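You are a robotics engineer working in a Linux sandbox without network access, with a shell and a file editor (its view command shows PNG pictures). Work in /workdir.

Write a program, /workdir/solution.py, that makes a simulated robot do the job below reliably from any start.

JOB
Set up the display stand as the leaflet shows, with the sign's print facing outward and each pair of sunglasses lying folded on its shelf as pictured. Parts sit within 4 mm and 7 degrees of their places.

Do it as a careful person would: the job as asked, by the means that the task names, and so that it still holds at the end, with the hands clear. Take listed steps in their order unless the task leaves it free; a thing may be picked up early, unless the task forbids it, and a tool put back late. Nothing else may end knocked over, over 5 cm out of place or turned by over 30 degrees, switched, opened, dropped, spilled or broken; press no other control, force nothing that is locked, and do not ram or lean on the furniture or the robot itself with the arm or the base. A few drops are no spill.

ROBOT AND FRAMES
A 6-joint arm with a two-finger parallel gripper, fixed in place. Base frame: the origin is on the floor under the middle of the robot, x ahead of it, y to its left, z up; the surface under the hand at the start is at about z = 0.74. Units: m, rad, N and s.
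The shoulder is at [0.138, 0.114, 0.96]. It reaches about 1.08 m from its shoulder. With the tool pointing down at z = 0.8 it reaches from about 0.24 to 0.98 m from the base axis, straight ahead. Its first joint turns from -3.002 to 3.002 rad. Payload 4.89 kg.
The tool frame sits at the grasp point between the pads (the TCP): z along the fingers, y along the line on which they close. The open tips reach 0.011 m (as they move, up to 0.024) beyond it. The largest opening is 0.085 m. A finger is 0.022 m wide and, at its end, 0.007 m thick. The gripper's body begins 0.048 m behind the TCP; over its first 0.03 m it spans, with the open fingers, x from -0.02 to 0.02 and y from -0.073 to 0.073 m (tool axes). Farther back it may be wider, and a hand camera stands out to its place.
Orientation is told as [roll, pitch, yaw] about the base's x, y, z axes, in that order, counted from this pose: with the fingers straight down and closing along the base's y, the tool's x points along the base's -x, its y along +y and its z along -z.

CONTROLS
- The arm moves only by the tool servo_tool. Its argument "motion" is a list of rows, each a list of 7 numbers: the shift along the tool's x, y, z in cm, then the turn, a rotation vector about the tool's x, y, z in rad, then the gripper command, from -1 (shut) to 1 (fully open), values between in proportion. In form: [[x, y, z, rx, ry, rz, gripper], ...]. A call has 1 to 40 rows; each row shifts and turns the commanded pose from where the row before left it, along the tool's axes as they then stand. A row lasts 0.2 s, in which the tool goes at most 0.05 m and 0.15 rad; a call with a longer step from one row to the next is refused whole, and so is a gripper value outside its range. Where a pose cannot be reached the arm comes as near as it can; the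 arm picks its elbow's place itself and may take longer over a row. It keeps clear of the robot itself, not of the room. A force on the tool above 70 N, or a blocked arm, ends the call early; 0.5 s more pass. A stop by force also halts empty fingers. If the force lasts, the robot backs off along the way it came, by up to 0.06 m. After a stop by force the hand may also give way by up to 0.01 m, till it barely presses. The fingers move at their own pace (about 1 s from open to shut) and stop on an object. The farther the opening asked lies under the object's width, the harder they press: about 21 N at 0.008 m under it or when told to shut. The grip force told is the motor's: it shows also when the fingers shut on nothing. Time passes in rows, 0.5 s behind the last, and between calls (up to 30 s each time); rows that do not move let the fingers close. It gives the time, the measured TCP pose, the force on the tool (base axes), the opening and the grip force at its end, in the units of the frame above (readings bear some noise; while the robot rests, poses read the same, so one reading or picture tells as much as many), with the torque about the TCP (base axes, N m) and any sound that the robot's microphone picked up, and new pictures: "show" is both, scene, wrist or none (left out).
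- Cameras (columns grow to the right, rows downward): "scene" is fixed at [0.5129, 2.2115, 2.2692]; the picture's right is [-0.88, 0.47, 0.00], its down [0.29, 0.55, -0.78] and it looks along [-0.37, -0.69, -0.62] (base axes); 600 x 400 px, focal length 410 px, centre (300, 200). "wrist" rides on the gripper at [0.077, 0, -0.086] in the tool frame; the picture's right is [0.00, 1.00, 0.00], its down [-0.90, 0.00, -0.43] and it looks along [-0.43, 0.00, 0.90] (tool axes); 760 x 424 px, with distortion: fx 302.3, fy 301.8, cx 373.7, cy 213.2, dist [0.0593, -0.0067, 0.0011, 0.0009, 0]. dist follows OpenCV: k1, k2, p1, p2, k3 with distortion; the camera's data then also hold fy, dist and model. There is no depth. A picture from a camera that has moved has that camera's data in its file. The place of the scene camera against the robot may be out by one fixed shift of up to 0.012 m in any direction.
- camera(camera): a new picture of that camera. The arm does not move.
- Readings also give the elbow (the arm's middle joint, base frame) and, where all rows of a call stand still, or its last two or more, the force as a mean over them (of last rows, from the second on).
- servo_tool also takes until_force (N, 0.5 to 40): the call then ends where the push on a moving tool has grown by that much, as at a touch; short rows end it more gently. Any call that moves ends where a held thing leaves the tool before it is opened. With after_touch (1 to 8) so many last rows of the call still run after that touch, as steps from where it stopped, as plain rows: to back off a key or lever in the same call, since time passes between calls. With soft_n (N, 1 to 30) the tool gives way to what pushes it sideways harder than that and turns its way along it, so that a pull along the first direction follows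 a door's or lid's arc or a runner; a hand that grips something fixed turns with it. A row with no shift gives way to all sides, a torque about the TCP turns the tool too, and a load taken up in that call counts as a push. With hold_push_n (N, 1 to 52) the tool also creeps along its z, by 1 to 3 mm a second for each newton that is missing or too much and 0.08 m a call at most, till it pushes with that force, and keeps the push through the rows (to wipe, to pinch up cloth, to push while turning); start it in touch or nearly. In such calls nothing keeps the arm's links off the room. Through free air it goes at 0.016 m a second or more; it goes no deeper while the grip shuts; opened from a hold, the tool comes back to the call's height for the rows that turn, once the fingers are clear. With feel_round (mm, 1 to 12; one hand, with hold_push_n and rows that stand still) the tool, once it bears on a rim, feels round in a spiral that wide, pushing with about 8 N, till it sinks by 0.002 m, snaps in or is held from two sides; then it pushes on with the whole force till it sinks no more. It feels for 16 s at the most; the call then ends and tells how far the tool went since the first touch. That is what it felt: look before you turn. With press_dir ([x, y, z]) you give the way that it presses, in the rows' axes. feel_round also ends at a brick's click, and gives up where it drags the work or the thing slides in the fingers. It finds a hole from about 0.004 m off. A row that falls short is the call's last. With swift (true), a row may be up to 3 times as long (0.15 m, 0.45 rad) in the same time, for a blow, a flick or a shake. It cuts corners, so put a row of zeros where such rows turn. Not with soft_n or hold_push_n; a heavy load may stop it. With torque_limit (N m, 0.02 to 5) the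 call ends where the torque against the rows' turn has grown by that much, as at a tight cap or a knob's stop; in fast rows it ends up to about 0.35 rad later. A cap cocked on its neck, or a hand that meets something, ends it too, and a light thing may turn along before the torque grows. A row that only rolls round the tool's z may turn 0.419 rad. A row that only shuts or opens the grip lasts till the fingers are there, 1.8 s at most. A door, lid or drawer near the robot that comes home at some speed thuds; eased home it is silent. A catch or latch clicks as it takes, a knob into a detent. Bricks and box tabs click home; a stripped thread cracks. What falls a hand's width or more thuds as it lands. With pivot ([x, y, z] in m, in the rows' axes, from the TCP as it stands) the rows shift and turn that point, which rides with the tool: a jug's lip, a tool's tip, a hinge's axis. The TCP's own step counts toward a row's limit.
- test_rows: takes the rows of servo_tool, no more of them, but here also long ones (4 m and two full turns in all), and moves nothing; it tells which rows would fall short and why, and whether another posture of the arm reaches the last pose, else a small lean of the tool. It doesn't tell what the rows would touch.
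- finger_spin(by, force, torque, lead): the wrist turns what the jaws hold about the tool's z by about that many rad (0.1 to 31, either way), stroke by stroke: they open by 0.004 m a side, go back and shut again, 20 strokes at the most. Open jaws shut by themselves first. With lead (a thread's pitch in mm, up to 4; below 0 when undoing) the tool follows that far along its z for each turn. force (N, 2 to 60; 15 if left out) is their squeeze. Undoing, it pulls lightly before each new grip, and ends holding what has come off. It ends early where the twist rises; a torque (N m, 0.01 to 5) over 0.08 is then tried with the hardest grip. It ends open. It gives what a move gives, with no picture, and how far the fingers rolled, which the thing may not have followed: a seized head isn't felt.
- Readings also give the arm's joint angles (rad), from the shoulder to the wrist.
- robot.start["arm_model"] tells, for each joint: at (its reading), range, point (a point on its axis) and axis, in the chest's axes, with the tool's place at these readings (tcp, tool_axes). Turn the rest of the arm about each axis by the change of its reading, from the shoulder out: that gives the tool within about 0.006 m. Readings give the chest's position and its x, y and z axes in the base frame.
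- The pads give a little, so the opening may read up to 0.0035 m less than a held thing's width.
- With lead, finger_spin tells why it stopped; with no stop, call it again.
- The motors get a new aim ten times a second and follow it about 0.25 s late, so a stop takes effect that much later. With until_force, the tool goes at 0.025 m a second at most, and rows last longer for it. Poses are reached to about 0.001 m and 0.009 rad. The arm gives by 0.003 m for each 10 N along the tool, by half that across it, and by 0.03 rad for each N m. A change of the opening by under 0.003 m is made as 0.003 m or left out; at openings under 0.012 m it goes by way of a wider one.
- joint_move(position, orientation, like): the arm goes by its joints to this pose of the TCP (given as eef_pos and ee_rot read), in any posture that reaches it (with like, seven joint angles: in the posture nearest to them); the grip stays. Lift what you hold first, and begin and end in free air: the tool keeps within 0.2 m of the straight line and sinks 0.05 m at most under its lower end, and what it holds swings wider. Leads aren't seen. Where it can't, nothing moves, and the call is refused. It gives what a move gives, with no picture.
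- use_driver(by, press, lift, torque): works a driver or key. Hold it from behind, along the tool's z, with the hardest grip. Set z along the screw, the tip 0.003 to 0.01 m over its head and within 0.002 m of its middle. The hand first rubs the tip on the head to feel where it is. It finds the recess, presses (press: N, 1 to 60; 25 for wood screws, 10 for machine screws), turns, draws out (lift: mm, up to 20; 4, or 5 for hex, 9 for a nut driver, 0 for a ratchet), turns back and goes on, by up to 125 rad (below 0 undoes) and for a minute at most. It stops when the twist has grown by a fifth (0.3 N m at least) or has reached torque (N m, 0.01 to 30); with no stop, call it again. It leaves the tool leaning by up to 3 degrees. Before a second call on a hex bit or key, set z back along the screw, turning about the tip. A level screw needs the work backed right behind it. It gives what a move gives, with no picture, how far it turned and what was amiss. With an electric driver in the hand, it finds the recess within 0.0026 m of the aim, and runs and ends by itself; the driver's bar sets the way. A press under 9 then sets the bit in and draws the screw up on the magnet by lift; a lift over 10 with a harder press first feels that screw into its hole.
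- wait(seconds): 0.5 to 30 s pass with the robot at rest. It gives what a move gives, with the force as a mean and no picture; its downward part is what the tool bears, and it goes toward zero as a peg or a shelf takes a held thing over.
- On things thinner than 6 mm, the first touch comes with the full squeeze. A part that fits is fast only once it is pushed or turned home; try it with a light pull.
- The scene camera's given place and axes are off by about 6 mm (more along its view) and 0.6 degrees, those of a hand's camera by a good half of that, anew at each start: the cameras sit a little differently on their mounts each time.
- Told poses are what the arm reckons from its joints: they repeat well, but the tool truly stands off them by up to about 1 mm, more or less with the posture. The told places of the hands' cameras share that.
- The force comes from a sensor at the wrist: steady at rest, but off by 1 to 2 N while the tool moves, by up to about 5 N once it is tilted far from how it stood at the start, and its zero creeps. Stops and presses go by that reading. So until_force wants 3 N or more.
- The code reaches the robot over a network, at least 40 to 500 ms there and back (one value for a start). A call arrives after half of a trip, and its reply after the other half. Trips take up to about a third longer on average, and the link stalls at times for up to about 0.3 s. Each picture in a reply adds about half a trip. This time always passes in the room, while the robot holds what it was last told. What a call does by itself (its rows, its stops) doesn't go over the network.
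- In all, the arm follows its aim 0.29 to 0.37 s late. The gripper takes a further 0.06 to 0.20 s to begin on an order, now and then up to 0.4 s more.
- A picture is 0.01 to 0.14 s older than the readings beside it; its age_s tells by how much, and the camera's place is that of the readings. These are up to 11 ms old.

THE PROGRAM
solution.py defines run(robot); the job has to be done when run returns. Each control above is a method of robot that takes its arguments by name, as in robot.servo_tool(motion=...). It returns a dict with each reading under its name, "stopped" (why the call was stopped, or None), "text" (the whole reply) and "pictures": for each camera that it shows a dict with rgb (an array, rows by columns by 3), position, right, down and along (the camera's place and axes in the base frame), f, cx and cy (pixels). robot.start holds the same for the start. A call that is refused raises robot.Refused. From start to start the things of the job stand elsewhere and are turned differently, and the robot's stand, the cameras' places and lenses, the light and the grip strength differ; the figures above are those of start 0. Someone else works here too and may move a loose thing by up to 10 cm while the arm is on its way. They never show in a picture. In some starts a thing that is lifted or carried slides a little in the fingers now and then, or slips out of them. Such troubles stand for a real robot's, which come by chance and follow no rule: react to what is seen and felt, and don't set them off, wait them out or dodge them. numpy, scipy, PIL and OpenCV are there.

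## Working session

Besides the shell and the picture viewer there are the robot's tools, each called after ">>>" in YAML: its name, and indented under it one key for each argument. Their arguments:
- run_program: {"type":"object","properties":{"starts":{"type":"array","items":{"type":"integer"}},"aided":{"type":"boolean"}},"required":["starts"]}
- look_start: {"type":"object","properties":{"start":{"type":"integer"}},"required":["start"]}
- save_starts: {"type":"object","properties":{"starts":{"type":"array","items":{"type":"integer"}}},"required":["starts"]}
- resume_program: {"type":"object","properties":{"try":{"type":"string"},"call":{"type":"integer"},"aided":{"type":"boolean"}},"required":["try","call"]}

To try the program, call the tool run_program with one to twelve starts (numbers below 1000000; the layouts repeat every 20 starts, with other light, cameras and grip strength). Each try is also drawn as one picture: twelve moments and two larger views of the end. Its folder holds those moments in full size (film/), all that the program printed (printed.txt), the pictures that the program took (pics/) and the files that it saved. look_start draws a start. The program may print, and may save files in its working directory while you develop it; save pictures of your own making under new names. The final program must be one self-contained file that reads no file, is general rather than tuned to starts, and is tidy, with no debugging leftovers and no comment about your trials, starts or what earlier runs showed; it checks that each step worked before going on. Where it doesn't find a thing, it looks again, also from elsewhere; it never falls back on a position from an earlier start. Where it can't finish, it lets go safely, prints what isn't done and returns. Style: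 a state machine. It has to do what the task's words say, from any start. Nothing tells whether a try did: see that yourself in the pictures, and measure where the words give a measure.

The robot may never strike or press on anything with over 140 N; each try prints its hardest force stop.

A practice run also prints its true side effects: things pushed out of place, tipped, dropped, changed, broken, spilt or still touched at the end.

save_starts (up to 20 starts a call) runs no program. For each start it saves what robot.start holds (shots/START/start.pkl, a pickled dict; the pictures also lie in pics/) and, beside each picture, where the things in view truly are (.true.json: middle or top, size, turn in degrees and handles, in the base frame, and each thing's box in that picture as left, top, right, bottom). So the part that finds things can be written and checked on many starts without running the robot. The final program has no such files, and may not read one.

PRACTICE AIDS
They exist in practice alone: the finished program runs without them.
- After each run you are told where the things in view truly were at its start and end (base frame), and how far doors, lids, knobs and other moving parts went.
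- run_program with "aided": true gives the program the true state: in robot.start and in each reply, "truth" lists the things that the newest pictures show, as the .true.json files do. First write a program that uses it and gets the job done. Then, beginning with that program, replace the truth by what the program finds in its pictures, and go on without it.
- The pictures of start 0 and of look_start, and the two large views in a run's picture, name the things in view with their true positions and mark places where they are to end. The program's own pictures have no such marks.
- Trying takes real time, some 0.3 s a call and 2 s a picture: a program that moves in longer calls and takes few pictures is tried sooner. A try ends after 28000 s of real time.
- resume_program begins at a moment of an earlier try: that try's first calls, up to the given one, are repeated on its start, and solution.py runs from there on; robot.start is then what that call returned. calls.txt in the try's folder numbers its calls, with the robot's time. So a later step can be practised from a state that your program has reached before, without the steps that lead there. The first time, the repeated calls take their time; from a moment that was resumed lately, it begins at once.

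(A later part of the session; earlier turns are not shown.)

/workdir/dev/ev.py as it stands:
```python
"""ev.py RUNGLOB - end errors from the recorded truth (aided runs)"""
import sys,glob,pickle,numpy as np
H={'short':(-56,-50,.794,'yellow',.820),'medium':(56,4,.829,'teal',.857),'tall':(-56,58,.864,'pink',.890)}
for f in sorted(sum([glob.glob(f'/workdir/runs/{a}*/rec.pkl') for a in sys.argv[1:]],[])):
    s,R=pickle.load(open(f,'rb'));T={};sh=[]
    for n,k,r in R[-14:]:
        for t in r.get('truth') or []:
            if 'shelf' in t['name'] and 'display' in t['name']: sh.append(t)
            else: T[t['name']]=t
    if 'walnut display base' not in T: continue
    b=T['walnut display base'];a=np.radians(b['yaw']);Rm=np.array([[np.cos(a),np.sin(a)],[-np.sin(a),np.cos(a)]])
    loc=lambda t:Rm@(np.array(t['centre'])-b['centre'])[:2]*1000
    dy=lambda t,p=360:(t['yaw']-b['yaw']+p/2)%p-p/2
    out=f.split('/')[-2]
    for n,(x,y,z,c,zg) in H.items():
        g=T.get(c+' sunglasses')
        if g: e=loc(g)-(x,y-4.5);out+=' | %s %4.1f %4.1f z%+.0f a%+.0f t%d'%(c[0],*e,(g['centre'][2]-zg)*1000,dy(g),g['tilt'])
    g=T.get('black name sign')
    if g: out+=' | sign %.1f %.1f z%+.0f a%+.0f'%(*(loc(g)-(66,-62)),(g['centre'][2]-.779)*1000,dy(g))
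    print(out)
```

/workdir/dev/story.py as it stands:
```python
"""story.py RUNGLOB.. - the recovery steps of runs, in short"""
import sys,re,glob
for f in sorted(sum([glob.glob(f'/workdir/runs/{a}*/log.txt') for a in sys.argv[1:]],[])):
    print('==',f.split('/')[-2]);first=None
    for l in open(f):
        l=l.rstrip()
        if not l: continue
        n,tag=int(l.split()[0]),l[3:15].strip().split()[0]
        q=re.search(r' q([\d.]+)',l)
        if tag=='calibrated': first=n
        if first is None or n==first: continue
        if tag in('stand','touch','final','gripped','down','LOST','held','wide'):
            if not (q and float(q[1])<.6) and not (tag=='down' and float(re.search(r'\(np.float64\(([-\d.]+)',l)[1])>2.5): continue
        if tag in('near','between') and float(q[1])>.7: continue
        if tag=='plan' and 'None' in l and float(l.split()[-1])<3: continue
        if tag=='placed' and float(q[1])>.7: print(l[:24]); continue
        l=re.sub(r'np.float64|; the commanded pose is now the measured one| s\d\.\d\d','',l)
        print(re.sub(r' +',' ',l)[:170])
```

```bash
cd /workdir && grep -c DROP runs/040*/log.txt; grep "GAVE\|!!" runs/040*/log.txt | cut -c1-220; python3 dev/ev.py 040
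```

```text
runs/040_start40/log.txt:2
runs/040_start41/log.txt:3
runs/040_start42/log.txt:3
runs/040_start43/log.txt:4
runs/040_start48/log.txt:2
runs/040_start49/log.txt:6
runs/040_start40/log.txt:162 GAVE UP    tall post {'approach': 4, 'drop': 1, 'bring': 1, 'seek': 3, 'survey': 2, 'clear': 1}
runs/040_start41/log.txt:369 GAVE UP    shelf for the short post {'approach': 11, 'seek': 10, 'survey': 1, 'put aside': 1}
runs/040_start42/log.txt: 39 !! stopped in row 6: the held thing left the tool; the commanded pose is now the measured one 
runs/040_start42/log.txt:201 GAVE UP    short post {'approach': 12, 'drop': 1, 'bring': 1, 'seek': 10, 'clear': 2, 'hemmed in': 1}
runs/040_start43/log.txt:112 !! stopped in row 23: the held thing left the tool; the commanded pose is now the measured one 
runs/040_start43/log.txt:133 !! stopped in row 6: the held thing left the tool; the commanded pose is now the measured one 
runs/040_start43/log.txt:159 GAVE UP    short post {'approach': 5, 'drop': 2, 'bring': 2, 'seek': 4, 'clear': 1, 'put aside': 2, 'survey': 2}
runs/040_start43/log.txt:227 GAVE UP    medium post {'approach': 3, 'drop': 1, 'bring': 1, 'seek': 3, 'survey': 2}
runs/040_start43/log.txt:364 GAVE UP    pink sunglasses {'approach': 2, 'drop': 1, 'bring': 1, 'seek': 2, 'survey': 2}
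runs/040_start49/log.txt:156 GAVE UP    medium post {'approach': 7, 'drop': 1, 'bring': 1, 'seek': 5, 'clear': 6, 'hemmed in': 5}
040_start40 | y  0.1 -0.6 z+0 a+0 t1 | t  1.6 -0.2 z+0 a+0 t0 | p -214.8 44.6 z-127 a+177 t1 | sign -0.2 0.5 z+0 a+0
040_start42 | y -133.5 -180.6 z-57 a-148 t1 | t -0.5  0.1 z+0 a+0 t0 | p  0.9 -1.6 z+0 a+0 t1 | sign 1.0 -0.0 z+0 a+0
040_start43 | y 255.5 278.3 z-57 a+20 t1 | t 177.7 135.8 z-92 a+17 t0 | p 304.3 12.1 z-125 a+44 t83 | sign -0.7 -0.1 z+0 a+0
040_start48 | y  0.1 -0.6 z+0 a+0 t1 | t  1.0  0.6 z+0 a+0 t0 | p  0.5 -0.4 z+0 a+1 t1 | sign -0.2 0.5 z+0 a+0
040_start49 | y -0.6 -0.7 z+0 a-1 t1 | t 78.3 -241.6 z-92 a-52 t0 | p  1.2 -0.1 z+0 a-1 t1 | sign -0.7 -0.6 z+0 a+0
```

```bash
cd /workdir; s(){ python3 dev/story.py 040_start$1 | awk -v a=$2 -v b=$3 'NR==1 || ($1>=a && $1<=b)' | cut -c1-135; }; s 40 0 162; s 42 0 201; s 43 0 227;  s 43 300 364; s 49 0 156
```

```text
== 040_start40
 48 placed     short pos
 69 placed     medium po
 83 DROP at row 15 of 31 [0.6126, -0.2462, 0.964]
 93 found sh-medium q0.96 at [ 0.7212 -0.1118 0.7573] yaw 48.1 E[1. 0.7 1.3] 0 t2 merit 0.87 slant 0
107 found tall post q0.88 at [ 0.7162 -0.1817 0.7504] yaw -49.8 E[-0.1 -0.6 -0.3] 0 t90 merit 0.70 slant 90
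107 plan tall post 90 23.7
107 blocker sh-medium
114 between sh-medium q0.65 d[ 0.1 0.3 -3.2] r[-0. 0. -0.1] E[ 1.1 0.9 -1.2] 0 t2
118 landing sh-medium (array([0.855, 0.105, 0.751]), None, 1)
120 landed sh-medium ((-1.1), [0.7, 0.3, 1.5])
132 found sh-medium q0.89 at [0.8542 0.1051 0.7535] yaw 0.2 E[0.2 1. 2.5] 0 t0 merit 0.82 slant 0
132 plan tall post 180 4.6
137 near tall post q0.69 d[-1.3 -2.1 -2.3] r[ 0. -0. 0.] E[ 0.5 -3. 1.5] 0 t90
147 found tall post q1.00 at [ 0.5456 -0.2682 0.7734] yaw 52.8 E[-171.6 83.7 22.3] 13 t90 merit 0.51 slant 0
152 near tall post q0.00 d[0. 0. 0.] r[0. 0. 0.] E[-172.8 80.9 22.4] 12 t90
162 GAVE UP tall post {'approach': 4, 'drop': 1, 'bring': 1, 'seek': 3, 'survey': 2, 'clear': 1}
== 040_start42
 39 !! stopped in row 6: the held thing left the tool
 49 found short pos q0.94 at [0.7083 0.0915 0.7625] yaw -142.9 E[ 0.1 -0.2 -0.7] 12 t58 merit 0.81 slant 57
 49 plan short pos None 14.7
 56 between short pos q0.64 d[ 0. 0. -0.] r[-0. -0.1 0. ] E[ 0.6 -9. -0. ] 32 t66
 57 plan short pos None 60.2
 57 blocker sh-short
 67 landing sh-short (array([ 0.412, -0.677, 0.751]), None, 1)
 70 landed sh-short ((5.7), [0.4, -0.2, 0.7])
 82 found sh-short q0.95 at [ 0.412 -0.6762 0.7532] yaw 99.7 E[ 0.8 -0.2 2.2] -0 t0 merit 0.87 slant 0
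 82 plan short pos None 36.1
 91 found short pos q0.88 at [0.7161 0.086 0.7525] yaw 150.9 E[-0.1 1.5 0. ] -37 t90 merit 0.64 slant 90
 91 plan short pos 0 1.1
 96 near short pos q0.53 d[-0. 1.6 2.7] r[ 0. -0. 0.3] E[0.7 4.4 3.3] -38 t90
106 found short pos q0.84 at [0.7161 0.0861 0.7523] yaw 150.7 E[-0. 1.3 0.1] -37 t90 merit 0.61 slant 90
106 plan short pos 0 1.1
111 near short pos q0.55 d[0.1 1.2 1.9] r[-0. 0. -0.1] E[0.5 3.2 3. ] -38 t90
121 found short pos q0.84 at [0.716 0.0859 0.753 ] yaw 150.9 E[-0. 2. -0.] -37 t90 merit 0.62 slant 90
121 plan short pos 0 1.0
126 near short pos q0.58 d[-0.5 -2.2 -2.7] r[ 0. -0. 0.6] E[-0.3 -0.3 -0.3] -38 t90
136 found short pos q0.85 at [0.716 0.086 0.7526] yaw 150.9 E[-0. 1.6 0. ] -37 t90 merit 0.62 slant 90
136 plan short pos 0 1.1
141 near short pos q0.57 d[-0.5 -1.8 -2.2] r[ 0. -0. 0.9] E[-0.3 -0.6 -0.2] -38 t90
151 found short pos q0.88 at [0.7159 0.0861 0.752 ] yaw 150.6 E[0.1 1. 0. ] -37 t90 merit 0.64 slant 90
151 plan short pos 0 1.1
156 near short pos q0.58 d[0.1 1.9 3.2] r[ 0. -0. -0.] E[0.7 4.7 3.4] -39 t90
166 found short pos q0.85 at [0.7159 0.0861 0.7532] yaw 151.0 E[0.1 2.2 0.1] -37 t90 merit 0.62 slant 90
166 plan short pos 0 1.0
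171 near short pos q0.58 d[-0.3 -2. -2.8] r[ 0. -0. 0.2] E[-0.2 -0.8 -0.5] -37 t90
181 found short pos q0.84 at [0.716 0.0861 0.7521] yaw 150.5 E[0.1 1.1 0.1] -38 t90 merit 0.61 slant 90
181 plan short pos 0 1.1
186 near short pos q0.65 d[-0.8 -2.3 -1.7] r[ 7.8 -4.4 2.1] E[-0.5 -0.4 -0.8] -36 t90
196 found short pos q0.84 at [0.716 0.086 0.7518] yaw 150.5 E[ 0. 0.8 -0. ] -38 t90 merit 0.62 slant 90
196 plan short pos 0 1.1
201 near short pos q0.66 d[-1. -1.9 -0.5] r[ 7.8 -4.3 2.4] E[-0.3 0.8 -0.7] -36 t90
201 GAVE UP short post {'approach': 12, 'drop': 1, 'bring': 1, 'seek': 10, 'clear': 2, 'hemmed in': 1}
== 040_start43
 41 DROP at row 8 of 19 [0.4174, 0.3621, 0.8454]
 51 found short pos q0.81 at [0.4172 0.3662 0.7517] yaw 7.0 E[0.1 0.6 0.9] 0 t90 merit 0.63 slant 88
 51 plan short pos 0 24.8
 51 blocker sh-tall p
 61 landing sh-tall p (array([ 0.467, -0.444, 0.751]), None, 1)
 64 landed sh-tall p ((5.5), [0.2, -0.3, 0.6])
 76 found sh-tall p q0.95 at [ 0.467 -0.4447 0.7533] yaw 120.0 E[ 0.3 -0.1 2.3] 0 t0 merit 0.88 slant 0
 76 plan short pos 0 15.7
 86 landing short pos (array([ 0.691, -0.3 , 0.765]), 0, 1)
 88 landed short pos ((1.1), [-0.7, 1.0, -0.3])
100 found short pos q0.79 at [ 0.6892 -0.302 0.7652] yaw -24.1 E[0.2 0.1 0.2] 6 t0 merit 0.64 slant 0
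112 !! stopped in row 23: the held thing left the tool
122 found short pos q0.86 at [0.4302 0.1805 0.7764] yaw 60.4 E[-0.4 2.4 0.4] -2 t90 merit 0.64 slant 90
122 plan short pos 0 0.1
129 between short pos q0.68 d[-0. -0.2 0.2] r[0.2 0.3 0.1] E[-0.3 3.4 1.6] -3 t90
132 landing short pos (array([ 0.691, -0.3 , 0.765]), 0, 1)
133 !! stopped in row 6: the held thing left the tool
159 GAVE UP short post {'approach': 5, 'drop': 2, 'bring': 2, 'seek': 4, 'clear': 1, 'put aside': 2, 'survey': 2}
173 DROP at row 14 of 20 [0.4442, 0.1492, 0.8691]
183 found medium po q0.62 at [0.4368 0.1555 0.7825] yaw 178.2 E[-0.8 -1.3 0.9] 1 t75 merit 0.50 slant 105
183 plan medium po 0 0.1
186 near medium po q0.67 d[-0.2 -2. 0.4] r[-1.5 0. 1.4] E[-0.6 -1.4 -1.1] 3 t75
188 near medium po q0.46 d[-0.1 0.2 0.1] r[-0.8 0. -1.1] E[-0.5 -1.3 -1. ] 2 t75
198 found medium po q0.75 at [0.4366 0.1563 0.7833] yaw -2.3 E[ 0.5 -0.3 -1.5] 1 t75 merit 0.70 slant 74
198 plan medium po 180 0.1
201 near medium po q0.62 d[ 0.9 -2.4 0.8] r[ 0.5 -0. 0.1] E[ 1.5 -0.2 1. ] 1 t75
203 near medium po q0.48 d[-1.1 2.8 3.7] r[ 3.2 -0.1 0.6] E[ 0.3 4. -0.9] 1 t75
227 GAVE UP medium post {'approach': 3, 'drop': 1, 'bring': 1, 'seek': 3, 'survey': 2}
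== 040_start43
311 placed     sh-tall p
325 DROP at row 2 of 21 [0.3747, -0.0953, 0.8791]
349 found pink sung q0.75 at [ 0.3836 -0.1207 0.7655] yaw -74.9 E[-0.3 -0.5 -0.3] 0 t83 merit 0.48 slant 88
349 plan pink sung -88 6.0
352 near pink sung q0.69 d[ 0.4 0.1 -0. ] r[ 0.7 -2.9 0.1] E[-0.4 -0.5 0.1] 0 t83
354 near pink sung q0.59 d[0.2 0.1 0.1] r[-0.4 -1.3 -0. ] E[-0.4 -0.5 0.4] 0 t83
364 GAVE UP pink sunglasses {'approach': 2, 'drop': 1, 'bring': 1, 'seek': 2, 'survey': 2}
== 040_start49
 41 DROP at row 14 of 18 [0.4509, -0.1952, 0.8444]
 51 found short pos q0.88 at [ 0.4817 -0.1579 0.7929] yaw 100.1 E[ 0. -0.7 -0.1] -8 t0 merit 0.76 slant 0
 72 placed     short pos
 86 DROP at row 7 of 18 [0.6356, -0.1327, 0.8699]
 96 found sh-medium q0.82 at [ 0.6571 -0.0749 0.7602] yaw 43.7 E[0.1 0.1 0.1] -0 t47 merit 0.69 slant 45
 96 found medium po q0.79 at [ 0.6547 -0.1297 0.7554] yaw 124.1 E[-1. 1.4 0. ] -2 t86 merit 0.51 slant 95
 96 plan medium po 90 47.4
 96 blocker sh-tall p
106 landing sh-tall p (array([ 0.398, -0.673, 0.751]), None, 1)
108 landed sh-tall p ((-0.4), [0.0, 0.0, 1.1])
120 found sh-tall p q0.91 at [ 0.3993 -0.674 0.753 ] yaw 100.3 E[-0.1 -0.3 2. ] 0 t0 merit 0.82 slant 0
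120 plan medium po 90 41.9
129 found medium po q0.74 at [ 0.6541 -0.1295 0.7549] yaw 125.5 E[-0.5 0.9 -0.3] -1 t86 merit 0.52 slant 98
129 plan medium po 90 44.4
138 found medium po q0.65 at [ 0.6544 -0.1289 0.7556] yaw 126.6 E[-0.2 1.6 0.4] 1 t86 merit 0.48 slant 90
138 plan medium po 90 46.0
147 found medium po q0.76 at [ 0.6538 -0.1291 0.7554] yaw 125.4 E[ 0. 1.3 -0.4] -1 t86 merit 0.52 slant 98
147 plan medium po 90 45.2
156 found medium po q0.68 at [ 0.6542 -0.1292 0.7551] yaw 126.7 E[-0.3 1.1 0. ] 1 t86 merit 0.48 slant 90
156 plan medium po 90 46.2
156 GAVE UP medium post {'approach': 7, 'drop': 1, 'bring': 1, 'seek': 5, 'clear': 6, 'hemmed in': 5}
```

```bash
cd /workdir && wc -l src/* && ls runs | tail -20
```

```text
  167 src/a_geometry.py
  396 src/b_vision.py
  464 src/c_models.py
  138 src/d_arm.py
  741 src/e_job.py
 1906 total
029_start12
030_start15
031_start12
032_start1
033_start4
034_start22
035_start12
036_start39
036_start45
036_start46
036_start47
037_start47
038_start39
039_start45
040_start40
040_start41
040_start42
040_start43
040_start48
040_start49
```

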